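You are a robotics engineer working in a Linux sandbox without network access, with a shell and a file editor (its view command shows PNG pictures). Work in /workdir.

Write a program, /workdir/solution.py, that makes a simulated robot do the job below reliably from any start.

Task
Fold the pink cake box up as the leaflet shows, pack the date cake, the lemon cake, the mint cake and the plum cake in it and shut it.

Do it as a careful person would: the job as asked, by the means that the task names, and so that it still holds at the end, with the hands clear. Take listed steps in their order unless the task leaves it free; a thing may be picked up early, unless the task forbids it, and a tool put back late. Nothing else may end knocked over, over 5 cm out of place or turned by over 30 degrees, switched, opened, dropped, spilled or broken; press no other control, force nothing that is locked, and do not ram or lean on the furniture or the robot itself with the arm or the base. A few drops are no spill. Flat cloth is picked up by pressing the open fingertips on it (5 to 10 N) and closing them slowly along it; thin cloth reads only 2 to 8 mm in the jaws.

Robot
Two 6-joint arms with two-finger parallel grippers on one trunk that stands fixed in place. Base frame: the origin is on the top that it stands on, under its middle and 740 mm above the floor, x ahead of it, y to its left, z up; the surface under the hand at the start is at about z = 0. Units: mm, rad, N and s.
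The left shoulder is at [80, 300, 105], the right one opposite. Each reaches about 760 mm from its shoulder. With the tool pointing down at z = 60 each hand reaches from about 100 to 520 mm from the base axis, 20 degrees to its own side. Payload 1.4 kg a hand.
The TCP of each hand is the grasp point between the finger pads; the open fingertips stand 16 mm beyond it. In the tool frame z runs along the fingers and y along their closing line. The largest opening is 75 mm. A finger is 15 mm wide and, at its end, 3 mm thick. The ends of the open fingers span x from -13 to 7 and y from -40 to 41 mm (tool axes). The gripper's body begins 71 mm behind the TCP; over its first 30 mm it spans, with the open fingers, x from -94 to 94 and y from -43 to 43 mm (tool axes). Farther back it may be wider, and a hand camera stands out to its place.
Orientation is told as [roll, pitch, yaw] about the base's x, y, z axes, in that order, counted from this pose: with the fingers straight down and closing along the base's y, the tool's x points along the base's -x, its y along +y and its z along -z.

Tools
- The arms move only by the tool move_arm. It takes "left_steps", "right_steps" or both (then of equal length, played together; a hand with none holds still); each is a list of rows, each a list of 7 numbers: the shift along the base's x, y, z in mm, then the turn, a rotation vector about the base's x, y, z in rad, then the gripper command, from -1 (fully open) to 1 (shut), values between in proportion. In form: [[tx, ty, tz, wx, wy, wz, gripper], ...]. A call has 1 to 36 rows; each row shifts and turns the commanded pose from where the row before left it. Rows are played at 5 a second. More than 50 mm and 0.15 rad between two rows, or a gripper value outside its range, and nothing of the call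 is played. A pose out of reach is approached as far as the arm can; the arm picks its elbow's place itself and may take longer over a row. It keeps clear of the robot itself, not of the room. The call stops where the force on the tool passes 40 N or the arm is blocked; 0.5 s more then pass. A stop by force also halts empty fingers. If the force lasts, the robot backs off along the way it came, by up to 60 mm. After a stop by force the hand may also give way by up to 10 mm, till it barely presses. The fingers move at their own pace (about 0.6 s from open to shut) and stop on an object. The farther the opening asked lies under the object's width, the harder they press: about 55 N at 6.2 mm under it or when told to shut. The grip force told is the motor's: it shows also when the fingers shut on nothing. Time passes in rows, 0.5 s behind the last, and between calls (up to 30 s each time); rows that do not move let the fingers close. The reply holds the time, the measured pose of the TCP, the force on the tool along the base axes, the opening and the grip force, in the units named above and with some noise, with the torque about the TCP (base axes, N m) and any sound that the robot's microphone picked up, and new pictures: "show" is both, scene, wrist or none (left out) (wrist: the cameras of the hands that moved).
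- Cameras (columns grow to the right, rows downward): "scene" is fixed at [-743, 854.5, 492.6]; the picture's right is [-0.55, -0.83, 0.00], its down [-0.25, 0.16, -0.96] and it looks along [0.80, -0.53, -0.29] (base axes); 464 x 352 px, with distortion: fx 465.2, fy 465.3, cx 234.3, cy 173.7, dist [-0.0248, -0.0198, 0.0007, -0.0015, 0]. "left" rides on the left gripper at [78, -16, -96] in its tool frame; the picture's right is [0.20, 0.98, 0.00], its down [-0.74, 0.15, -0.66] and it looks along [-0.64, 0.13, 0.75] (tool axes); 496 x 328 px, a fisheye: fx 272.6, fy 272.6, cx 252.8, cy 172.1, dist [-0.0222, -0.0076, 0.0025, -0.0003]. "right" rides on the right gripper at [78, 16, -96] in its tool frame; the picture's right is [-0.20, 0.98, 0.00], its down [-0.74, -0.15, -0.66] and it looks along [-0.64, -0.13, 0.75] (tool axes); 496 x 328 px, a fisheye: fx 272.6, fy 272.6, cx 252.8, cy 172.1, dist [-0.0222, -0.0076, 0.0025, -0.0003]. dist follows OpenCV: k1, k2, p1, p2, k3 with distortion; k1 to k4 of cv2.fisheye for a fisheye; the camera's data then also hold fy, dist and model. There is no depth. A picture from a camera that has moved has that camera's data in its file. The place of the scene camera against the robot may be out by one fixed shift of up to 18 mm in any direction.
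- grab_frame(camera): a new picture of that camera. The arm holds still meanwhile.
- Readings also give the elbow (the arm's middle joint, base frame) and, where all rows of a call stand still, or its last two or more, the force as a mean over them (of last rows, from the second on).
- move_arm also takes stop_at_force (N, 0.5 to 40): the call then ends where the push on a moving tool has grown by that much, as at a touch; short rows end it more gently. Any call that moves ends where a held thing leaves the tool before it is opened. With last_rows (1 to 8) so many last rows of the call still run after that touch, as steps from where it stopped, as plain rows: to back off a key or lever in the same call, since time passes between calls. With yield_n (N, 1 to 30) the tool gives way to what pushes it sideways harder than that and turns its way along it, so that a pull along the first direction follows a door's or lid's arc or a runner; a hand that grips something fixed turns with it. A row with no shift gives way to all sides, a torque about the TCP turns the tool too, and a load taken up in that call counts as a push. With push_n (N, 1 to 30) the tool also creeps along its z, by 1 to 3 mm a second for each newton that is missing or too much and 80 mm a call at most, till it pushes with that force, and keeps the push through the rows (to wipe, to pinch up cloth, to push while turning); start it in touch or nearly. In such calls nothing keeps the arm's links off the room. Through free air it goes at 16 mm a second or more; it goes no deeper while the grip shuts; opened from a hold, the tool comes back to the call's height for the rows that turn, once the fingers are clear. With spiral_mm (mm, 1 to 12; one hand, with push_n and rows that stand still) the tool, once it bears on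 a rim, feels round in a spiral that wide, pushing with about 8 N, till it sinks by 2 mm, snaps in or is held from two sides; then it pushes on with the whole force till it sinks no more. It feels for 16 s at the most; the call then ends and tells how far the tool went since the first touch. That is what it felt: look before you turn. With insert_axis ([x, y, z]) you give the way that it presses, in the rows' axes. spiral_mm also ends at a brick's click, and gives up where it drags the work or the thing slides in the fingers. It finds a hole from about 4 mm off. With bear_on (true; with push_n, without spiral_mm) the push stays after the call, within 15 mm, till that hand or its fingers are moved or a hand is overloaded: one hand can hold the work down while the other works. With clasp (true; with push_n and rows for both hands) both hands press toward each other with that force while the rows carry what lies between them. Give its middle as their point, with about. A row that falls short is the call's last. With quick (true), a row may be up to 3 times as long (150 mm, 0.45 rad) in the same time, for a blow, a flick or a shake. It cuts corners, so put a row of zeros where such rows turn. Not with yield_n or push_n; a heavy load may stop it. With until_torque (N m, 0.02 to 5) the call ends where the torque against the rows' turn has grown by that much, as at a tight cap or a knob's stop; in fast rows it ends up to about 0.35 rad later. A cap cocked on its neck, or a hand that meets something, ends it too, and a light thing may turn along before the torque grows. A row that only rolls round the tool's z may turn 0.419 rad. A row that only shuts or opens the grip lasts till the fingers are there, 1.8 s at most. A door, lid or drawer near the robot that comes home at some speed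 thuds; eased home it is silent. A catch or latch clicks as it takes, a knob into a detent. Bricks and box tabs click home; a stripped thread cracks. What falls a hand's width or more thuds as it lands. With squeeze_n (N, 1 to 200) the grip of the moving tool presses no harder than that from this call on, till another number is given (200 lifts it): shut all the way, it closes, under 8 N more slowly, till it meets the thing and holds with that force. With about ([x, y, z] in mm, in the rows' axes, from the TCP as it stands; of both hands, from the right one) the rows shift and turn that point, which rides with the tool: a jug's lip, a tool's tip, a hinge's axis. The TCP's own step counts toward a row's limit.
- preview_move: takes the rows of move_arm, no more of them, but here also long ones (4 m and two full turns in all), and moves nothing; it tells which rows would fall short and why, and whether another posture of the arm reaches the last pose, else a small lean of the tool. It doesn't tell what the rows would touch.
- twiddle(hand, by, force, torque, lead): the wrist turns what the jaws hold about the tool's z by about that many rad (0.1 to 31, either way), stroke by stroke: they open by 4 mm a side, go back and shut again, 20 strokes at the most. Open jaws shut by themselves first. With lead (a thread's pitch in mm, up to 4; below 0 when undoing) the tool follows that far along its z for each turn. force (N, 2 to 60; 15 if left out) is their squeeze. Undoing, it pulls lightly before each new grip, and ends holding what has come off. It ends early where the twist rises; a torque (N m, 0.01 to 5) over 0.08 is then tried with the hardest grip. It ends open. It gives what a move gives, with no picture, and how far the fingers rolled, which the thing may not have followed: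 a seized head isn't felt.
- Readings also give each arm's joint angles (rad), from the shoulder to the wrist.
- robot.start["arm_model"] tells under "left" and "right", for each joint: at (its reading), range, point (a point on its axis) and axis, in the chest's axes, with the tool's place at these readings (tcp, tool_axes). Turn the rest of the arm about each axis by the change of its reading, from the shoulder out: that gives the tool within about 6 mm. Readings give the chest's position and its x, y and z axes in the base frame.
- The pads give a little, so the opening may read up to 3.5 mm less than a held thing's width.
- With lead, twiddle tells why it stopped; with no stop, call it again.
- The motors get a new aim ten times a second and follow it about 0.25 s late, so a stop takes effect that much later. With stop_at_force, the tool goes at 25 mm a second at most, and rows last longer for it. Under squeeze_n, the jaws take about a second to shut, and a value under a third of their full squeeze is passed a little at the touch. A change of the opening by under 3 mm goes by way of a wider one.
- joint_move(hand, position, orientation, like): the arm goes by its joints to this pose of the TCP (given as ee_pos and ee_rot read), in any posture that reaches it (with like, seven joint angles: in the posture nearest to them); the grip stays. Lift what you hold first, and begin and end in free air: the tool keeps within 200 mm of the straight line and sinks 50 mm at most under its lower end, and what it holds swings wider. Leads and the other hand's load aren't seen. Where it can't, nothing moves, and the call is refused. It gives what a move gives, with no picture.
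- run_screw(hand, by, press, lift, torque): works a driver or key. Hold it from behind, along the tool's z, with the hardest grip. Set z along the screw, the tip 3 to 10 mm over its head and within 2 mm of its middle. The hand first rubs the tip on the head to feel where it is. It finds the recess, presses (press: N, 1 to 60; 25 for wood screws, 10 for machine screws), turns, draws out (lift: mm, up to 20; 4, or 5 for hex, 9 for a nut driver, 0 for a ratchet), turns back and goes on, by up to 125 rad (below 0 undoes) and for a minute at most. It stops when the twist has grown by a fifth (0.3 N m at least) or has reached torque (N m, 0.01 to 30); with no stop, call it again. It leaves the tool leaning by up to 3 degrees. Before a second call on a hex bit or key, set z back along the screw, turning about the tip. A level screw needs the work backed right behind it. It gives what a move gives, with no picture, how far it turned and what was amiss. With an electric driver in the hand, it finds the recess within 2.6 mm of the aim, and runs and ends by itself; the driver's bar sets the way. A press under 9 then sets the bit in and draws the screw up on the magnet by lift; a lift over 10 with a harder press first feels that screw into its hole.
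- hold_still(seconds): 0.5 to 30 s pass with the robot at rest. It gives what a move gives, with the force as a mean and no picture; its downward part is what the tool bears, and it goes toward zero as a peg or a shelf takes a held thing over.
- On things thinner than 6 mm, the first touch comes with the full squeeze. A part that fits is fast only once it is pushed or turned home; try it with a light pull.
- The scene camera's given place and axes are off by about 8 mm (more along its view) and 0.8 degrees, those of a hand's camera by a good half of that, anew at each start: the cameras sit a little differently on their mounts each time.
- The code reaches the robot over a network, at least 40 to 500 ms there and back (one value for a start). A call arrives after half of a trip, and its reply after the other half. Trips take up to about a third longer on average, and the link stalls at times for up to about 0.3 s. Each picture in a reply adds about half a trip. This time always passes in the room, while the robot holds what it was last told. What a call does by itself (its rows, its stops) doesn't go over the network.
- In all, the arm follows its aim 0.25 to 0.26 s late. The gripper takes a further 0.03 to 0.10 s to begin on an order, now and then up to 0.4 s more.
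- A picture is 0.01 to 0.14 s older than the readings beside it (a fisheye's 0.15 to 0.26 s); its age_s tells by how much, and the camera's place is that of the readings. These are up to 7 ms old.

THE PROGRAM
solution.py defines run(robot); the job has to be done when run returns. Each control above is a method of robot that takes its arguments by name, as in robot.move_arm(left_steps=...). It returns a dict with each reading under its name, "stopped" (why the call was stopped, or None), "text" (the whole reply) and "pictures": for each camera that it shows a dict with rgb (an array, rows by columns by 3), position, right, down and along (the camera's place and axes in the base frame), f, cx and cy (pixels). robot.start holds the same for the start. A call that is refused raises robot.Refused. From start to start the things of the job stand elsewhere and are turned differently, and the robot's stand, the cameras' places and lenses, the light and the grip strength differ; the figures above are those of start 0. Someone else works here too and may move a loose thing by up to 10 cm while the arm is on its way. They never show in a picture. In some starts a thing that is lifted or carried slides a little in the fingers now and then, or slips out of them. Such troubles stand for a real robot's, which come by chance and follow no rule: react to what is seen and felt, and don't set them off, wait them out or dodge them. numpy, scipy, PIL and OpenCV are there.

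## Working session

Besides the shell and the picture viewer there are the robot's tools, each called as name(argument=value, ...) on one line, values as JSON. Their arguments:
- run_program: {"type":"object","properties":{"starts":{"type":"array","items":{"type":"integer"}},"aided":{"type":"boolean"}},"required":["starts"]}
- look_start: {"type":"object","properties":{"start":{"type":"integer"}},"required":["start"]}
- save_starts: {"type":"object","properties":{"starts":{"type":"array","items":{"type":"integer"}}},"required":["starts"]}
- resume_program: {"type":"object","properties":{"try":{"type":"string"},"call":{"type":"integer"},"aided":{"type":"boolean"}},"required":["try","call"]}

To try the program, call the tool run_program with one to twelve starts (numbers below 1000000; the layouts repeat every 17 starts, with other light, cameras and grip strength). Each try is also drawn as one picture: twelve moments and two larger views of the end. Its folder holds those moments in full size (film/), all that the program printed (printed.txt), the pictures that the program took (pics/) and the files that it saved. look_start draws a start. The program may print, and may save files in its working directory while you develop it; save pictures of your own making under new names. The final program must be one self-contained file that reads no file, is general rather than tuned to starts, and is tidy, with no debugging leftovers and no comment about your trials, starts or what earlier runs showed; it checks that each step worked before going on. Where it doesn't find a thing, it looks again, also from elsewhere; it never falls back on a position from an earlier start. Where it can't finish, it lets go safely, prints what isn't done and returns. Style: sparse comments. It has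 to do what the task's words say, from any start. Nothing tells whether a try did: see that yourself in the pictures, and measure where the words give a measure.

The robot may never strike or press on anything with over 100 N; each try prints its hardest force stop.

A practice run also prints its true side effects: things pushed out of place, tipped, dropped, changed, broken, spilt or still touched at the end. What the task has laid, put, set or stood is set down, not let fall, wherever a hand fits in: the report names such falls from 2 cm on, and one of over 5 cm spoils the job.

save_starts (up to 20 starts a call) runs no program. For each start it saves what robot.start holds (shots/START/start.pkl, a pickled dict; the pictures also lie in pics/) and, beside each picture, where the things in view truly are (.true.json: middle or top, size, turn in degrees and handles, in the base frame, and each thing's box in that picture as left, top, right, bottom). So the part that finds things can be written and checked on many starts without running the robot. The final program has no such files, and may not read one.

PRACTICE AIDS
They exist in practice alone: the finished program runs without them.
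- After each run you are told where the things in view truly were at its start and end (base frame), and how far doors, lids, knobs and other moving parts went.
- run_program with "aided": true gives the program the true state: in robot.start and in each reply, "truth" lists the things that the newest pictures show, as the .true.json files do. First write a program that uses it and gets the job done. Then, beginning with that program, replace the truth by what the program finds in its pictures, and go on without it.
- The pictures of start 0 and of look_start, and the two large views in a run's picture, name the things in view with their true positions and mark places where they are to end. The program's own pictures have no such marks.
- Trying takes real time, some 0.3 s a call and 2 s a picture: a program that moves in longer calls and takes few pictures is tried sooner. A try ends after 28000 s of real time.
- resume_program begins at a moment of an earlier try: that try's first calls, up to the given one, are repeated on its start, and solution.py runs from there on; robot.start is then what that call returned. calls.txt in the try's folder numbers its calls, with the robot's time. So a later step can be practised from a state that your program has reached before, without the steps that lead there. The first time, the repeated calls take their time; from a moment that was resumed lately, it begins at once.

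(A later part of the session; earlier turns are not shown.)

```bash
cd /workdir; cat src/job.py
```

```text
# crease: the angle that it must keep, how far it is bent for that at first and at most
BENDS = {'side+': (76, 133, 138), 'side-': (76, 133, 138), 'wing+': (88, 153, 166), 'wing-': (88, 153, 166), 'tuck': (66, 126, 136)}
TRAY = 'front', 'top', 'inner', 'side+', 'side-', 'fear+', 'fear-'


class Job(Survey):
    """Each step does one piece of its work and looks at the result; it returns True once nothing is left to do."""

    def __init__(self, robot):
        super().__init__(robot)
        self.tops, self.packed = {name: top for name, (_, top, _) in BENDS.items()}, {}
        self.rounds, self.pinches, self.pushes, self.raised = 0, 0, 0, False
        ears = 'fear+', 'fear-', 'bear+', 'bear-'
        self.steps = [(what, step, name) for what, step, names in (
            ('folding the sides up', Job.fold_flap, ('side+', 'side-')), ('folding the ears in', Job.fold_ear, ears),
            ('rolling the front wall in', Job.fold_front, ('front',)), ("folding the lid's wings and flap up", Job.fold_flap, ('wing+', 'wing-', 'tuck')),
            ('raising the back wall', Job.fold_back, ('back',)), ('packing the cakes', Job.pack, (1, 2, 3, 4)),
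            ('putting the cake board back', Job.restore, ('board',)), ('shutting the lid', Job.shut, ('lid',))) for name in names]

    def work(self):
        while self.steps:
            what, step, name = self.steps[0]
            try:
                self.achieve(step, name)
            except Trouble as trouble:
                if step is not Job.restore:
                    raise
                print(f'Not done: {what} ({trouble}).')
                self.withdraw()
            del self.steps[0]

    def achieve(self, step, name):
        trouble, self.setbacks = None, 0
        for self.rounds in range(10):
            try:
                if trouble:
                    self.recover(name)
                    trouble = None
                if step(self, name):
                    return
                self.setbacks += self.rounds > 0
            except Trouble as error:
                trouble, self.setbacks = error, self.setbacks + 1
        raise trouble or Trouble('the card does not stay as it is folded')

    def withdraw(self):
        """Lets go of everything and lifts both hands clear."""
        for arm in sorted(self.arms.values(), key=lambda arm: arm is self.holding):
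            arm.laden = False
            self.retreat(arm, 0 if arm.opening < 1 else min(arm.opening + 25, WIDE))
        self.holding = None
        for arm in self.arms.values():
            with suppress(Trouble):
                self.park(arm)

    def recover(self, name):
        self.withdraw()
        expected = {name: (self.angles[name], 25)} if name in PANELS and name not in self.belief.fixed else {}
        if name == 'front':
            self.belief.suspect(front=90, top=85, inner=95)
        elif name == 'back':
            expected.update(lid=(self.angles['lid'], 12))
        elif name == 'lid':
            expected.update(back=(55, 20), lid=(35, 25), tuck=(self.angles['tuck'], 12))
        self.after(self.arms[nearer_side(self.B[:3, 3])], 15, **expected)

    def after(self, arm, shift=4, **expected):
        """Looks at what a piece of work has done; expected: crease -> (angle, doubt)."""
        self.belief.suspect()
        self.belief.stir(shift, creases=2)
        for name, (angle, doubt) in expected.items():
            self.belief.expect(name, angle, doubt)
        return self.see(arm, *[name for name in expected if expected[name][1] > 8])

    def nudge(self, arm, H, down, against):
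        """Brings a pad against a flat panel's edge; returns the crease's frame as the finger has felt it."""
        self.approach(arm, down.placed(H))
        arm.follow(down.placed(H))
        H = pose(np.clip(arm.miss[2], -8, 8) * Z) @ H
        arm.follow(against.placed(H))
        return pose(np.clip(arm.miss, -8, 8)) @ H

    def pry(self, name):
        w, middle, _ = FLAPS[name]
        arm, (R, push) = self.begin(pry_task(name, self.angles))
        start = self.B
        for _ in range(3):
            H = self.nudge(arm, self.B @ crease(name, middle), *nudge_way(w, R, push))
            arm.follow(pry_way(w, R, push).placed(H))
            self.after(arm, **{name: (20, 20)}, **({'top': (8, 10)} if name == 'front' else {}))
            if self.gapes(name) or apart(start, self.B, 150) > 25:
                break

    def gapes(self, name):
        if name == 'front':
            return front_edge(*self.front_state())[2] > 28 or self.front_state()[1] > 60
        return FLAPS[name][0] * np.sin(min(self.angles[name], 90) * DEG) > 17

    def sweep(self, name, top):
        w, middle, _ = FLAPS[name]
        arm, R = self.begin(sweep_task(name, self.angles, top))
        H = self.B @ crease(name, middle)
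        (stages, back), extra = sweep_way(w, R, self.angles[name], top), 0
        for stage in stages:
            arm.follow(stage.placed(H, extra))
            extra = extra + arm.settle()
        arm.wait(6)
        arm.follow(back.placed(H))
        ears = {ear: (self.angles[ear] - 3, 8) for ear in PANELS if PANELS[ear][0] == name}
        self.after(arm, **{name: (0.6 * top, 20)}, **ears)

    def fold_flap(self, name):
        least, _, most = BENDS[name]
        if self.angles[name] >= least - self.setbacks:
            return True
        if not self.gapes(name):
            self.pry(name)
        if self.gapes(name):
            self.sweep(name, self.tops[name])
            if self.angles[name] > least - 25:
                self.tops[name] = min(self.tops[name] + np.clip((least + 4 - self.angles[name]) / 0.6, 0, 18), most)

    def fold_ear(self, name):
        side = PANELS[name][0]
        if self.angles[name] > (60 if name[0] == 'f' else 87) - self.setbacks:
            return True
        arm, style = self.begin(ear_task(name, self.angles))
        there, back = ear_way(name, *style)
        self.insist(arm, there.placed(self.B), squeeze_n=28)
        arm.wait(5)
        self.insist(arm, back.placed(self.B))
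        self.after(arm, 10, **{name: (0.58 * style[2], 20), side: (self.angles[side], 6)})

    def front_state(self):
        return self.angles['front'], self.angles['top'] + self.angles['inner']

    @property
    def clicked(self):
        return sum(arm.clicks for arm in self.arms.values()) >= 2

    def front_shut(self):
        return all(self.front_state() > vec(75, 150))

    def fold_front(self, name):
        if self.front_shut() and (self.clicked or self.pinches > 2):
            for part in TRAY:
                self.belief.expect(part, 90, 0.5)
            return True
        if self.front_shut():
            arm, style = self.begin(front_task(lambda *style: joined(straddle_way(*style), seat_way(lean(0, *style))), self.angles, ('base', 'lid')))
            if self.see_front(arm):
                self.approach(arm, straddle_way(*style).placed(self.B @ crease(name)))
            if self.front_shut():
                arm.follow(straddle_way(*style).placed(self.B @ crease(name)))
                self.lock_front(arm, style, self.B @ crease(name))
            return
        if not self.gapes(name):
            self.pry(name)
        if self.gapes(name):
            self.roll_front()

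    def see_front(self, arm):
        self.belief.suspect(front=50, top=50, inner=55)
        return self.after(arm, front=(90, 20), top=(85, 8), inner=(95, 8 if self.clicked else 20), **dict.fromkeys(('fear+', 'fear-'), (90, 8)))

    def roll_front(self):
        front, bend = self.front_state()
        broken = all(self.front_state() > BROKEN - self.setbacks)

        def whole(*style):
            first = [roll_way(*style, front, bend)] if broken else [crimp_way(*style, front, bend), roll_way(*style, 35, 38)]
            return joined(*first, *fork_way(*style), seat_way(lean(0, *style)))

        arm, style = self.begin(front_task(whole, self.angles, ('base', 'lid') if broken else ('base',)))
        if not broken:
            self.insist(arm, crimp_way(*style, front, bend).placed(self.B @ crease('front')), squeeze_n=28)
            self.after(arm, front=(35, 12), top=(38, 15))
            if any(self.front_state() < BROKEN):
                return
            self.approach(arm, roll_way(*style, *self.front_state()).placed(self.B @ crease('front')))
        H = self.B @ crease('front')
        roll = roll_way(*style, *self.front_state())
        arm.clicks = arm.other.clicks = self.pinches = 0
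        for part, sprung in ('front', 50), ('top', 55), ('inner', 20):
            self.belief.expect(part, sprung, 20)
        self.insist(arm, roll.placed(H), squeeze_n=200)
        if self.clicked:
            self.retreat(arm, WIDE, 90)
            return self.see_front(arm)
        arm.wait(30)
        for inward in 27, 32, 29:
            over, down = fork_way(*style, inward)
            self.insist(arm, over.placed(H))
            if arm.miss[2] < 5:
                self.insist(arm, down.placed(H))
                break
            self.insist(arm, roll[-2:-1].placed(H))
        self.lock_front(arm, style, H)

    def lock_front(self, arm, style, H):
        if arm.tip()[2] > 27:
            raise Trouble('the jaws sit on the front wall')
        self.pinches += 1
        for squeeze in 6, 7 + 4 * self.pinches:
            close, stroke, leave = pinch_way(*style, squeeze)
            self.insist(arm, close.placed(H), squeeze_n=200)
            for _ in range(3):
                if arm.opening > 10.5:
                    self.insist(arm, joined(fork_way(*style)[1][-1:], close).placed(H))
            self.insist(arm, joined(stroke, leave[:2]).placed(H), squeeze_n=squeeze)
            if self.clicked:
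                break
        self.insist(arm, joined(leave[2:], seat_way(lean(0, *style), 6)).placed(H), squeeze_n=200)
        self.see_front(arm)

    def fold_back(self, name):
        if self.closure > 42 - self.setbacks and (self.raised or self.setbacks > 5):
            return True
        if self.closure < 17:
            for wing in 'wing+', 'wing-':
                if self.angles[wing] < 83 and not self.rounds:
                    self.sweep(wing, self.tops[wing])
            arm, style = self.begin(tilt_task(self.angles))
            (there, back), expected = tilt_way(*style), dict(back=(25, 12), lid=(0, 3))
        else:
            arm, style = self.begin(raise_task(self.angles))
            (there, back), expected, self.raised = raise_way(style, self.angles), dict(back=(45, 12), lid=(12, 8)), True
        self.insist(arm, there.placed(self.B), squeeze_n=200)
        arm.wait(7)
        self.insist(arm, back.placed(self.B))
        self.after(arm, 10, **expected)

    @property
    def cakes(self):
        return {name: self.B @ self.packed[name] if name in self.packed else self.room.cakes[name] for name in FLAVOURS}

    def glance(self, arm):
        """A new picture; if it should show the box and does not, the box is sought first."""
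        sight, here = self.snap(arm), Way(points=[arm.at])
        self.belief.stir(2)
        if self.belief.update(sight) < 0.45 and norm(apply(inv(self.B), arm.tip())[:2]) < 130:
            self.see(arm)
            self.approach(arm, here)
            return self.snap(arm)
        return sight

    def spot_cakes(self, arm, sought):
        """Notes where the cakes in a new picture lie; returns the sought one's pose as seen, or None."""
        def search(name, reach):
            C, (share,) = locate(name, [sight], self.belief, seeds(self.cakes[name][:3, 3], reach, 10, (0, 45)), (6, 6, 3, 0.3))
            return share + 0.17 * (name == sought and reach == 30), turned_like(C, self.cakes[name])

        sight, found = self.glance(arm), {}
        camera = self.belief.camera(sight)
        for name, last in self.cakes.items():
            due = name not in self.packed and sight.shows(sight.view.project(apply(last, 30 * CORNERS), camera), 200).all()
            share, C = search(name, 30)
            if share < (0.55 if name == sought else 0.35 if due else -1):
                share, C = max((share, C), search(name, 350 if name == sought else 130), key=lambda find: find[0])
            if share > 0.35:
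                if norm(C[:2, 3] - last[:2, 3]) < 12:
                    C[:3, :3] = blend(last, C, 0.6)[:3, :3]
                found[name] = C
                self.note_cake(name, C, C[:3, 3] + CAKE * Z - camera[:3, 3])
        return found.get(sought)

    def note_cake(self, name, C, ray=-Z):
        inside = np.abs(apply(inv(self.B), C[:3, 3])[:2]).max() < 66
        support = CARD if inside else BOARD[2] * (self.room.from_board(C[:3, 3] * (1, 1, 0)) < 0)
        lies = C[2, 3] < support + 14
        C = pose((support - C[2, 3]) * lies * (ray / ray[2] if inside else Z)) @ C
        for table in self.packed, self.room.cakes:
            table.pop(name, None)
        if inside and lies:
            self.packed[name] = inv(self.B) @ C
        else:
            self.room.cakes[name] = C

    def find_cake(self, name):
        """Looks for a cake where it was last, then elsewhere."""
        last, box, board = (T[:3, 3] for T in (self.cakes[name], self.B, self.room.board))
        for target in last, (box + last) / 2, box, board, *(last + 90 * ring(4)):
            arm = self.arms[nearer_side(target)]
            with suppress(Trouble):
                self.look_at(arm, target + CAKE * Z)
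            if self.spot_cakes(arm, name) is not None:
                return
        raise Trouble(f'the {name} cake is not to be seen')

    def pack(self, count):
        astray = [name for name, C in self.packed.items() if under_flaps(C) > 2 * self.setbacks]
        if len(self.packed) >= count and not astray:
            return True
        self.let_go()
        name = min(astray or self.room.cakes, key=lambda name: min(norm(self.cakes[name][:3, 3] - foot) for foot in FOOT.values()))
        if self.rounds == 0 and count == 1 or self.setbacks > 1 and not astray:
            self.find_cake(name)
            with suppress(Stuck):
                self.arrange(pack_task(self.room, self.angles))
        while True:
            others = [T for other, T in self.cakes.items() if other != name]
            plan = plan_packing(self.room, self.cakes[name], others)
            if plan:
                return self.carry(name, *plan)
            self.bring_nearer(name)

    def bring_nearer(self, name):
        """Pushes the board until a cake that lies too far off can be grasped, and the others too if that is as easy."""
        def cost(boards):
            return sum(remoteness(side, boards @ C) * (0.7 + (other == name)) for other, C in aboard.items()) + misplacement(boards, room.home) / 20

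        room, side = self.room, nearer_side(self.room.board[:3, 3])
        if name in self.packed or self.cakes[name][2, 3] < 5 or self.pushes > 8:
            raise Trouble(f'the {name} cake cannot be reached')
        if not self.pushes:
            self.find_board(room.board)
            room.home = room.board
        aboard = {other: inv(room.board) @ C for other, C in room.cakes.items() if C[2, 3] > 5}
        self.push_board(cost)

    def restore(self, _):
        if misplacement(self.room.board, self.room.home) < 20 + 3 * self.setbacks:
            return True
        if not self.rounds:
            self.find_board(self.room.board)
        self.push_board(lambda boards: np.maximum(misplacement(boards, self.room.home) - 8, 0))

    def push_board(self, cost):
        arm, before = self.arms[nearer_side(self.room.board[:3, 3])], self.room.board
        way, goal = plan_push(self.room, arm.side, cost)
        self.pushes += 1
        self.clear_for(arm.side, way)
        self.approach(arm, way)
        lead, last = np.eye(4), len(way.points) - 4
        try:
            for stage in np.split(np.r_[:last + 1, last], [*range(6, last, 3), -1]):
                arm.follow(way[stage[0]:stage[-1] + 1].placed(lead))
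                lead = pose(-np.clip(arm.miss, -30, 30) * (1, 1, 0))
            arm.follow(way[-3:])
        except Trouble:
            self.retreat(arm, 0)
        self.find_board(blend(before, goal, 0.7))
        for name, C in list(self.room.cakes.items()):
            if C[2, 3] > 5:
                self.room.cakes[name] = self.room.board @ inv(before) @ C
        for name in list(self.room.cakes):
            self.find_cake(name)

    def find_board(self, guess):
        arm, sights = self.arms[nearer_side(guess[:3, 3])], []
        for aside in 0 * X, *(40 * ring(3)):
            self.look_at(arm, guess[:3, 3] + aside, (130, 190))
            sights.append(self.snap(arm))
            board, shares = locate('board', sights, self.belief, seeds(guess[:3, 3], 120, 10, range(0, 90, 10)), (6, 6, 0, 0.05))
            if shares.sum() > 0.2 + 0.12 * len(sights):
                self.room.board = turned_like(board, guess)
                return
        raise Trouble('the cake board is not to be seen')

    def reach_for(self, arm, name, way):
        """Goes to where a way begins and looks; returns how the cake lies against the plan, or None if that is too far off."""
        planned = self.cakes[name]
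        self.clear_for(arm.side, way)
        self.approach(arm, way)
        C = self.spot_cakes(arm, name)
        if C is None:
            self.find_cake(name)
        elif apart(C, planned, CAKE[0]) < 30:
            C[2, 3] = planned[2, 3] + np.clip(0.5 * (C[2, 3] - planned[2, 3]), -4, 4)
            if inverse(arm.side, C @ inv(planned) @ way.poses()[0])[1] > -0.06:
                return C @ inv(planned)

    def carry(self, name, side, place, pick, drop):
        arm, grasp, B = self.arms[side], inv(pick) @ self.cakes[name], self.B
        above = [Way(points=[waypoint(lifted(side, T), 62 if name in self.packed else WIDE)]) for T in (pick, drop)]
        shift = self.reach_for(arm, name, joined(*above))
        if shift is None:
            return
        pick = shift @ pick
        tip, top = apply(pick, TIP), apply(lifted(side, pick), TIP)
        arm.follow(above[0][:].to((tip + top) / 2, R=pick[:3, :3]).to(tip, speed=8).to(opening=52).to(shut=True).to().to().to().to()[1:], squeeze_n=20)
        if not 46 < arm.opening < 62:
            raise Trouble(f'the {name} cake was missed')
        arm.laden = True
        try:
            arm.follow(Way(pick[:3, :3]).to(top, speed=12))
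            self.approach(arm, above[1])
            sight, held = self.glance(arm), arm.T @ grasp
            if apart(B, self.B, 60) > 20:
                raise Trouble('the box has moved')
            seen, (share,) = locate(name, [sight], self.belief, seeds(held[:3, 3], 8, 8, [heading(held) / DEG]), (4, 4, 4, 0.05))
            slid = np.clip(seen[:3, 3] - held[:3, 3], -15, 15) * (share > 0.15)
            place, drop = (self.B @ inv(B) @ T for T in (place, pose(-slid) @ drop))
            outward = self.B[:3, :2] @ np.sign((inv(self.B) @ place)[:2, 3])
            if not any(self.lower(arm, pose(aside * outward) @ drop) for aside in (0, 5, 9)):
                raise Trouble(f'something lies under the {name} cake')
            self.release(arm)
            self.note_cake(name, place)
        except Trouble:
            if arm.opening > 40 and arm.laden:
                arm.follow(Way(points=[waypoint(lifted(side, arm.T), 52)]))
                self.approach(arm, above[0])
                self.lower(arm, pick)
                self.release(arm)
            arm.laden = False
            self.retreat(arm, WIDE, 80)
        self.find_cake(name)

    @staticmethod
    def lower(arm, T):
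        """Sets a held cake down; returns whether it got all the way."""
        tip = apply(T, TIP)
        arm.follow(Way(T[:3, :3], 52).to(tip + 25 * Z, speed=12).to(tip, 3 * T[2, 2] ** 3 * Z, speed=6).to())
        return arm.miss[2] < 9

    @staticmethod
    def release(arm):
        arm.laden = False
        top = apply(lifted(arm.side, tool_pose(arm.at)), TIP)
        arm.follow(Way(points=[arm.at]).to(opening=arm.opening + 7.5).to().to().to(top, speed=12)[1:])

    @property
    def closure(self):
        return self.angles['back'] + self.angles['lid']

    def shut(self, name):
        """One hand brings the lid over and keeps it from springing back until it stays shut by itself."""
        plan = self.arrange(shut_task(self.angles))
        arm, style = self.arms[plan.side], plan.way.style
        self.clear_for(arm.side, plan.way.placed(self.B))
        waiting = plan.hold.placed(self.B)
        self.clear_for(arm.other.side, waiting)
        self.approach(arm.other, waiting)
        if not self.arrive(arm, plan.way):
            return
        ajar = self.closure < 167
        arm.follow(reach_behind(style, self.angles, 158 if ajar else self.closure).placed(self.B))
        self.holding, lag = arm, 0
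        if ajar:
            self.after(arm.other, back=(89, 2), lid=(66, 6))
            lag = 158 - self.closure
            if lag > 18:
                raise Trouble('the lid sticks')
        spurned = []
        for attempt in range(5):
            if self.closure > 167 or self.tuck_in(arm, push_way(style, 0, 164 + lag, 173 + lag, 4), 114 + 3 * attempt, spurned):
                arm.follow(push_way(style, 0, 174 + lag, 180 + lag, 5.5).placed(self.B))
                arm.wait(12)
            felt = arm.tip()[2]
            arm.follow(push_way(style, 0, 160 + lag, 156 + lag).placed(self.B))
            arm.wait(15)
            self.belief.suspect(lid=66, tuck=60)
            self.after(arm.other, lid=(90, 8), tuck=(85, 8))
            if self.closure > 175 - self.setbacks and 35 < felt < 58:
                self.withdraw()
                return True
        raise Trouble('the flap does not stay in')

    def tuck_in(self, arm, push, pinch, spurned):
        """The other hand leads the lid's flap in behind the front wall; returns whether it is there."""
        guide, state = arm.other, (self.closure - 90, self.angles['tuck'], pinch)
        pusher = spheres(arm.side, np.vstack([arm.q, arm.reckon(arm.command), inverse(arm.side, push.placed(self.B).poses())[0]]), 0)
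        grip = best_help(self.room, guide.side, self.B, guide_offers(*state, spurned=spurned), pusher[:, None])[1].style
        over, down, leave = (way.placed(self.B) for way in guide_way(grip, *state))
        self.approach(guide, over)
        try:
            self.insist(guide, joined(over, down), squeeze_n=20)
            if guide.miss[2] < 10:
                with suppress(Barred):
                    arm.follow(push.placed(self.B))
            self.insist(guide, leave)
        except Barred:
            spurned.append(grip[1:])
            self.insist(guide, over[1::-1])
        self.belief.suspect(lid=78, tuck=62)
        self.belief.suspect(lid=66)
        self.after(guide, lid=(84, 8), tuck=(93, 8))
        return self.closure > 168 and self.angles['tuck'] > 78
```

```bash
cd /workdir; cat src/ways.py
```

```text
SPRING, TORQUE = 2.6, 190.0
# name: width, middle along the crease, push on its edge (N)
FLAPS = {'side+': (48, 0, 14.5), 'side-': (48, 0, 14.5), 'front': (99, 0, 10), 'wing+': (38.5, -14, 14.5), 'wing-': (38.5, 14, 14.5), 'tuck': (40, 0, 14.5)}


def lean(t, flip, pitch=0):
    """In a crease's frame: the jaws close across the crease, the fingers point inward by t and toward the camera's side by pitch."""
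    return rot(-t * DEG * X) @ rot(np.pi * flip * Z) @ rot(pitch * DEG * Y) @ DOWN


def arc(a):
    return vec(0, np.cos(a * DEG), np.sin(a * DEG)), vec(0, -np.sin(a * DEG), np.cos(a * DEG))


def corner_drop(pitch):
    return 5.4 * abs(np.sin(pitch * DEG))


def half_tip(R, direction):
    return np.abs(direction @ R) @ (5.4, 2, 0)


EDGE_TURNS = [(lean(t, flip, pitch), cost + (t != -7) * 2) for t, flip in product((-7, -2, -13), (0, 1))
              for pitch, cost in ((0, 0), (-15, 0), (-30, 2), (12, 1), (25, 5))]


def nudge_way(w, R, push):
    """The shut fingers come down on the table beside a flat panel; then their overhanging flank presses on its edge."""
    low = half_tip(R, Z) * Z
    down = Way(R).to((0, w + 21, 70)).to((0, w + 21, 20)).to((w + 21) * Y + low, -2 * Z, speed=6)
    return down, down[-1:].to(w * Y + low, (0, -3, -2), speed=8).to((w + 3) * Y + low, (0, -push / 2, -2)).to(force=(0, -push, -2))[1:]


def pry_way(w, R, push):
    """Friction takes the edge up with the rising fingers until the push on it makes the crease give."""
    foot = vec(0, w + 3, half_tip(R, Z))
    if w > 60:
        way = Way(R).to(foot + 0.7 * w * Z, -push * Y, speed=3).to((0, 10, 0.75 * w), -3 * Y, speed=12).to(force=-3 * Y).to(force=-3 * Y)
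    else:
        way = Way(R).to(foot + 0.4 * w * Z, -push * Y, speed=2.5).to(foot + 0.58 * w * Z, -push * Y, speed=1.5).to(force=-push * Y).to(force=-push * Y)
    return way.to((0, w, 0.7 * w), speed=30).to((0, w + 15, 70))


def sweep_way(w, R, start, top):
    """The shut fingers wedge under a raised panel, push it past upright and press it down, stage by stage; then they let it rise."""
    def behind(a, strain):
        out, up = arc(max(a, 85))
        p = w * arc(a)[0] - (13 + max(70 - a, 0) / 8) * out - (1.5 + half_tip(R, up)) * up + 1.5 * Z
        return np.maximum(p, (0, -w, 2 + half_tip(R, Z))), min(SPRING * strain, TORQUE) * w / 48 / (w - 13) * up

    first = behind(start, 0)[0] + 14 * Y
    stages, back = [Way(R).to(first * Y + (w + 20) * Z).to(first, speed=20), Way(R), Way(R)], Way(R)
    for way, low, high in zip(stages, (start, 100, 50 + top / 2), (100, 50 + top / 2, top)):
        for a in np.linspace(low, high, int((high - low) / 14) + 2)[1:]:
            way.to(*behind(a, a - start), speed=10)
    for strain in 45, 30, 15, 0:
        back.to(*behind(top - 64 + strain, strain), speed=15)
    return stages, back.to((0, 24, w + 25), speed=30)


def spots_on(name, inset=16, step=24):
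    corners = np.array(PANELS[name][3])
    low, high = corners.min(0) + inset, corners.max(0) - inset
    xs, ys = (np.linspace(a, b, int((b - a) / step) + 1) for a, b in zip(low, high))
    return np.array([(x, y, CARD) for x in xs for y in ys])


def flap_spots(name, asides):
    spots = np.array([(aside, -inward, CARD) for aside in asides for inward in (25, 45, 65, 85, 105)])
    return apply(crease(name, FLAPS[name][1]), spots), np.abs(spots[:, 0]) / 15


def pry_task(name, angles):
    w, middle, push = FLAPS[name]
    H = crease(name, middle)
    ways = [joined(*nudge_way(w, R, share * push), pry_way(w, R, share * push)).placed(H).offered((R, share * push), cost + 30 * (1 - share))
            for R, cost in EDGE_TURNS for share in (1, 0.85)]
    spots, costs = flap_spots(name, [0])
    return Task(clear_ways(ways, angles, carried(name)), [dict(angles, **{name: 45})], spots, push * (0.45 * H[:3, 1] - 1.3 * Z), costs)


def sweep_task(name, angles, top):
    w, middle, _ = FLAPS[name]
    H = crease(name, middle)
    ways = []
    for t, pitch, roll in product((15, 30), (0, 20, -20), (0, 90, 180)):
        R = rot(-t * DEG * X) @ rot(pitch * DEG * Y) @ rot(roll * DEG * Z) @ DOWN
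        ways.append(joined(*sweep_way(w, R, angles[name], top)[0]).placed(H).offered(R, abs(pitch) / 10 + (roll != 90) * (45 - t) / 10))
    spots, costs = flap_spots(name, range(-50, 51, 25))
    return Task(clear_ways(ways, angles, carried(name)), [dict(angles, **{name: a}) for a in (45, 90, top)], spots, 2 * H[:3, 1] - 14 * Z, costs)


def clear_ways(ways, angles, touched):
    """Those ways that keep the hand off the raised panels that it is not to touch."""
    names, kept = [name for name in raised_panels(angles) if name not in touched], []
    for way in ways:
        gap = (from_panels(hand_spheres(way.poses(), way.openings()), angles, names) - RADII[:-10]).min()
        if gap > -2:
            kept.append(way.offered(way.style, way.cost + max(8 - gap, 0)))
    return kept


def ear_way(name, flip, start, top):
    """The jaws take an ear from above and turn it, which leaves its side upright; then they lead it back and let go."""
    def turn(way, first, last, upright=86):
        for a in np.linspace(first, last, int(abs(last - first) / 14) + 2):
            T = panel_frames({name: a, PANELS[name][0]: upright})[name] @ grip
            way.to(T[:3, 3], R=T[:3, :3], speed=10)
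        return way

    (x, y), out = PANELS[name][1:3]
    grip = pose((x + 38 * out[0], np.sign(y) * 110, CARD / 2), frame(-np.sign(y) * Y, (1 - 2 * flip) * Z))
    there = turn(Way(None, 3).to(shut=True), start, top + 3)[1:]
    back = turn(there[-1:], top, max(top - 60, top / 2), 89)[1:]
    first = there.points[0]
    way = Way(first['R'], 56).to(first['p'] + 55 * Z).to(first['p'], speed=15).to(opening=3).to(shut=True).to().to().to()
    return joined(way, there), back.to(opening=30, shut=False).to().to(back.last['p'] + 55 * Z, speed=20)


# The front ears are to spring against the front wall, or the inner wall would drag them along
EAR_BEND = {'f': 122, 'b': 160}


def ear_task(name, angles):
    now, goal = angles[name], EAR_BEND[name[0]]
    styles = [(flip, now + ahead, top) for flip, ahead, top in product((0, 1), (0, 10 + 12 * (now > 30)), (goal, 125, 100, 75, 50)) if 2 * now + 40 < top < goal or top == goal]
    ways = [joined(*ear_way(name, *style)).offered(style, (style[2] < goal) * (9 - style[2] / 30) + (style[1] - now) / 12) for style in styles]
    spots = np.vstack([spots_on(panel, 22, 30) for panel in ('base', 'lid', 'back', 'front', 'inner') if panel not in raised_panels(angles)])
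    lever = norm(spots - vec(*PANELS[name][1], CARD))
    return Task(clear_ways(ways, angles, (name, 'side' + name[-1])), [angles, dict(angles, **{name: 140})], spots[lever > 100], -14 * Z)


# The front wall's foot and top roll in easily once they keep these angles
BROKEN = vec(9, 26)


def front_edge(front, bend):
    """The inner wall's edge in the front crease's frame."""
    return 1.5 * Z + 47.5 * arc(front)[0] + 7.5 * arc(front + min(bend, 95))[0] + 44 * arc(front + bend)[0]


def crimp_way(flip, pitch, front, bend, depth=24):
    """The jaws draw the inner wall upright, take it and lead it outward or inward, to break whichever crease is still stiff."""
    def held(a, tilt, pull):
        p = front_edge(a, 90 + tilt - a) - depth * arc(90 + tilt)[0] + corner_drop(pitch) * Z
        return way.to(p, -pull * arc(a)[1] - 2 * max(pull, 0) * arc(a)[0], R=lean(-tilt, flip, pitch), speed=10)

    if bend > BROKEN[1]:
        states, taken, leads = [(front, b) for b in range(int(bend) + 15, 76, 15)], front, ((25, 4, -3), (50, 8, -3), (70, 10, -3), (70, 10, -3), (42, 4, 0))
    else:
        states, taken, leads = [(a, max(bend, 14)) for a in range(int(front) + 10, 65, 15)], 90 - max(bend, 14), ((62, 3, 3), (48, 6, 4), *[(34, 8, 5)] * 3, (48, -6, 0))
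    lowest = vec(0, 0, 4 + corner_drop(pitch))
    first = np.maximum(front_edge(front, bend) + 14 * Y - 18 * Z, lowest)
    way = Way(lean(0, flip, pitch), 62, 1 - 2 * flip).to(first + 50 * Z).to(first, speed=20)
    for state in states:
        way.to(np.maximum(front_edge(*state) - 20 * Z, lowest), -2 * Y, speed=12)
    held(taken, 0, -3).to(force=-2 * Y, opening=3).to(force=-2 * Y, shut=True).to().to()
    for lead in leads:
        held(*lead)
    return way.to().to(finger=0, opening=40, shut=False).to().to(way.last['p'] + 50 * Z, speed=25)


def roll_way(flip, pitch, front, bend, depth=24):
    """The inner finger leads the inner wall over and presses it down on the ears."""
    def behind(front, bend):
        out, up = arc(max(front + bend, 85))
        return np.maximum(front_edge(front, bend) - depth * out - 2 * up + 3 * Y + low, (0, -99, 6))

    low = corner_drop(pitch) * Z
    first = behind(front, bend) + 16 * Y
    way = Way(lean(15, flip, pitch), 50, 2 * flip - 1).to(first + 45 * Z).to(first, speed=20)
    for a in np.linspace(front, 86, 4)[1:]:
        way.to(behind(a, bend + 0.3 * (a - front)), -2 * Y, speed=12)
    for y, z, pull, press, opening in (-25, 61, -2, 2, 56), (-24, 52, -1, 6, 52), (-16, 50, 2, 8, 37):
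        way.to(vec(0, y, z) + low, (0, pull, -press), R=lean(22, flip, pitch), opening=opening, speed=6)
    return way


def fork_way(flip, pitch, inward=27):
    """The outer finger sets the front wall upright; then the half open jaws go down over both walls as far as the floor."""
    way = Way(lean(22, flip, pitch), inward + 3, 2 * flip - 1).to((0, -inward, 54), (0, -3, -3), speed=6).to(force=(0, -3, -3))
    way.to((0, -inward, 46), -12 * Z, R=lean(18, flip, pitch), opening=inward + 7).to((0, 1 - inward, 35), -11 * Z, R=lean(10, flip, pitch))
    return way, way[-1:].to((0, -24, 8), -7 * Z, R=lean(0, flip, pitch), opening=27).to((0, -23, 6), -7 * Z)[1:]


def straddle_way(flip, pitch):
    return Way(lean(0, flip, pitch), 44).to((0, -5, 85)).to((0, -7, 18 + corner_drop(pitch)), speed=12)


def pinch_way(flip, pitch, squeeze):
    """The jaws close the double wall; then, with a light grip, they stroke the tabs into their slots; then they press the ridge."""
    R, floor = lean(0, flip, pitch), vec(0, -4, 4 + corner_drop(pitch))
    close = Way(R, 27).to(floor + vec(0, -7, 11)).to().to(floor + 11 * Z, shut=True, opening=9, speed=4).to().to()
    stroke = close[-1:].to().to(floor, -2.35 * squeeze * Z, speed=3).to(force=-2.35 * squeeze * Z)
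    leave = Way(R, 30).to(floor, -6 * Z).to(force=-3 * Z).to(floor + 75 * Z, speed=20)
    return close, stroke, leave


def seat_way(R, opening=0):
    top = vec(0, -5, 50)
    way = Way(R, opening).to(top + 35 * Z).to(top + 8 * Z).to(top, -4 * Z, speed=5)
    return way.to(force=-24 * Z).to(force=-24 * Z).to().to(top + 35 * Z, speed=20)


def front_task(make, angles, panels):
    H = crease('front')
    ways = [make(flip, pitch).placed(H).offered((flip, pitch), abs(pitch + 10) / 10)
            for flip in (0, 1) for pitch in (0, 15, 30, -15, -30)]
    spots = np.vstack([spots_on(panel, 30, 25) for panel in panels])
    return Task(clear_ways(ways, angles, ('front', 'top', 'inner', 'fear+', 'fear-')), [angles, dict(angles, front=90, top=90, inner=0)],
                spots, 2 * X - 14 * Z, np.abs(spots[:, 1]) / 20 + np.clip(-spots[:, 0], 0, 90) / 15)


def wall_grip(name, along, t, flip, pitch):
    """The fingertips' pose when the jaws hold a raised wall from above."""
    return crease(name, along) @ pose((0, -4 * (name == 'front'), 25), lean(t, flip, pitch))


def tilt_way(grip, top):
    """The jaws take a wall and tilt the tray about the back wall's crease, which breaks it; then they set the tray down."""
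    def turn(way, first, last):
        for a in np.linspace(first, last, 9):
            T = turn_about(vec(-86.5, 0, 1.5), -a * DEG * Y) @ grip
            way.to(T[:3, 3], R=rot(-min(a / 4, 3) * DEG * Y) @ T[:3, :3], speed=12)
        return way

    tip = grip[:3, 3]
    there = turn(Way(grip[:3, :3], 50).to(tip + 55 * Z).to(tip, speed=12).to(opening=12).to(shut=True).to().to().to(), 0, top)
    return there, turn(there[-1:], top, 0).to().to(opening=50, shut=False).to().to(tip + 55 * Z, speed=20)


def tilt_task(angles):
    ways = []
    for place, flip, pitch, top in product((('front', 0), ('side+', -35), ('side-', 35)), (0, 1), (0, 20, -20, 35, -35), (87, 75, 62)):
        style = wall_grip(*place, 0, flip, pitch), top
        ways.append(joined(*tilt_way(*style)).offered(style, (87 - top) / 1.5 + 3 * (place[0] != 'front')))
    return Task(ways, [angles])


def push_way(style, lid, first, last, force=0.0):
    """The shut fingers go along behind the lid while its angle and the back wall's together go from first to last.

    A lid that is bent already is pushed near its crease, so that its wings pass over the ears."""
    (bearing, tilts, roll), way = style, Way()
    contact = ((115, 160), (-268, -213)) if lid < 30 else ((150, 158), (-155, -213))
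    for total in np.linspace(first, last, int(abs(last - first) / 10) + 2):
        F = panel_frames({'back': min(total - lid, 90), 'lid': max(total - 90, lid)})['lid']
        R = rot(bearing * DEG * Z) @ rot(-np.interp(total, (45, 160), tilts) * DEG * Y) @ rot(roll * DEG * Z) @ DOWN
        p = apply(F, vec(np.interp(total, *contact), np.interp(total, (40, 90), (-45, -15)) * np.sin(bearing * DEG), 0))
        sunk = half_tip(R, F[:3, 2]) + 35 * max(0.1 - R[:, 2] @ F[:3, 2], 0)
        way.to(p - sunk * F[:3, 2], force * F[:3, 2], R=R, speed=15)
    return way


def reach_behind(style, angles, last):
    way = push_way(style, angles['lid'], angles['back'] + angles['lid'] - 6, last, 0.8)
    first = way.points[0]
    return joined(Way(first['R']).to(first['p'] - 60 * first['R'][:, 2]), way)


def raise_way(style, angles):
    back = push_way(style, angles['lid'], 116, 50)
    return reach_behind(style, angles, 116), back.to(back.last['p'] - 40 * back.last['R'][:, 2])


def push_styles(angles):
    """The ways to hold the hand behind the lid, dearer the more of it other than the fingertips would bear on the card."""
    totals = np.linspace(angles['back'] + angles['lid'], 180, 8)
    for style in product((0, 20, -20, 40, -40, 60, -60), ((70, 45), (65, 20), (52, 52), (40, 38), (40, 15)), (0, 50, -50, 90, -90)):
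        cost = abs(style[0]) / 25
        for total in totals:
            state = dict(angles, back=min(total - angles['lid'], 90), lid=max(total - 90, angles['lid']))
            P = hand_spheres(push_way(style, angles['lid'], total, total).poses()[0], 0)
            gap = np.delete(from_panels(P, state, carried('back')) - RADII[:len(P)], (0, 1, 6, 7)).min()
            cost += 0.3 * max(-gap - 3, 0)
        if cost < 10:
            yield style, cost


def raise_task(angles):
    ways = [joined(*raise_way(style, angles)).offered(style, cost) for style, cost in push_styles(angles)]
    states = [angles, dict(angles, back=60), dict(angles, back=90), dict(angles, back=90, lid=26)]
    return Task(ways, states, np.array(list(product((5, 30, 48), range(-50, 51, 25), [CARD]))), -14 * Z)


def guide_way(style, lid=68, tuck=75, pinch=114):
    """The jaws go over the lid's edge, pinch its flap inward and take it down behind the front wall; then they let go and leave."""
    def across(way, lid, tuck, shift=(0, 0, 0), slack=0, **changes):
        F = panel_frames({'back': 90, 'lid': lid, 'tuck': tuck})
        upper, lower = apply(F['lid'], (inward - 297) * X), apply(F['tuck'], -325 * X)
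        line = unit(upper - lower)
        R = crease('front')[:3, :3] @ lean(np.arcsin(line[2]) / DEG, flip, pitch)
        p = lower + corner_drop(pitch) * np.cross(Y, line) - 15 * R[1, 2] * Y + shift
        way.to(p, R=R, opening=min(norm(upper - lower) + slack, WIDE), **changes)

    inward, flip, pitch = style
    over, down, leave = (Way(finger=1 - 2 * flip) for _ in range(3))
    across(over, 70, 75, 78 * X, 4)
    across(over, lid, tuck, (45, 0, 28), 4)
    across(over, lid, tuck, (7, 0, 9), 4, speed=15)
    across(over, lid + 1.5, tuck, force=-1.5 * Z, speed=4)
    for angle in (tuck + pinch) / 2, pinch, pinch, pinch:
        across(over, lid + 2, angle, force=-1.5 * Z)
    across(down, 81, pinch - 4, force=-2 * Z, speed=6)
    for _ in range(2):
        across(leave, 81, pinch - 4, 3 * Z, 10)
    across(leave, 81, pinch - 4, (16, 0, 42), 10, speed=10)
    across(leave, 70, 75, 78 * X, 4, speed=25)
    return over, down, leave


def guide_offers(*state, spurned=()):
    return [joined(*guide_way(style, *state)).offered(style, abs(style[0] - 33) / 4 + abs(style[2] + 10) / 15 + 30 * (style[1:] in spurned))
            for style in product((33, 25, 44), (0, 1), (-45, -30, -15, 0, 15, 28))]


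def shut_task(angles):
    ways = [reach_behind(style, angles, 180).to(force=-8 * Z).offered(style, cost) for style, cost in push_styles(angles)]
    task = Task(ways, [angles, dict(angles, back=90)], vec(70, 0, 60)[None])
    task.helpers = guide_offers()
    return task
```

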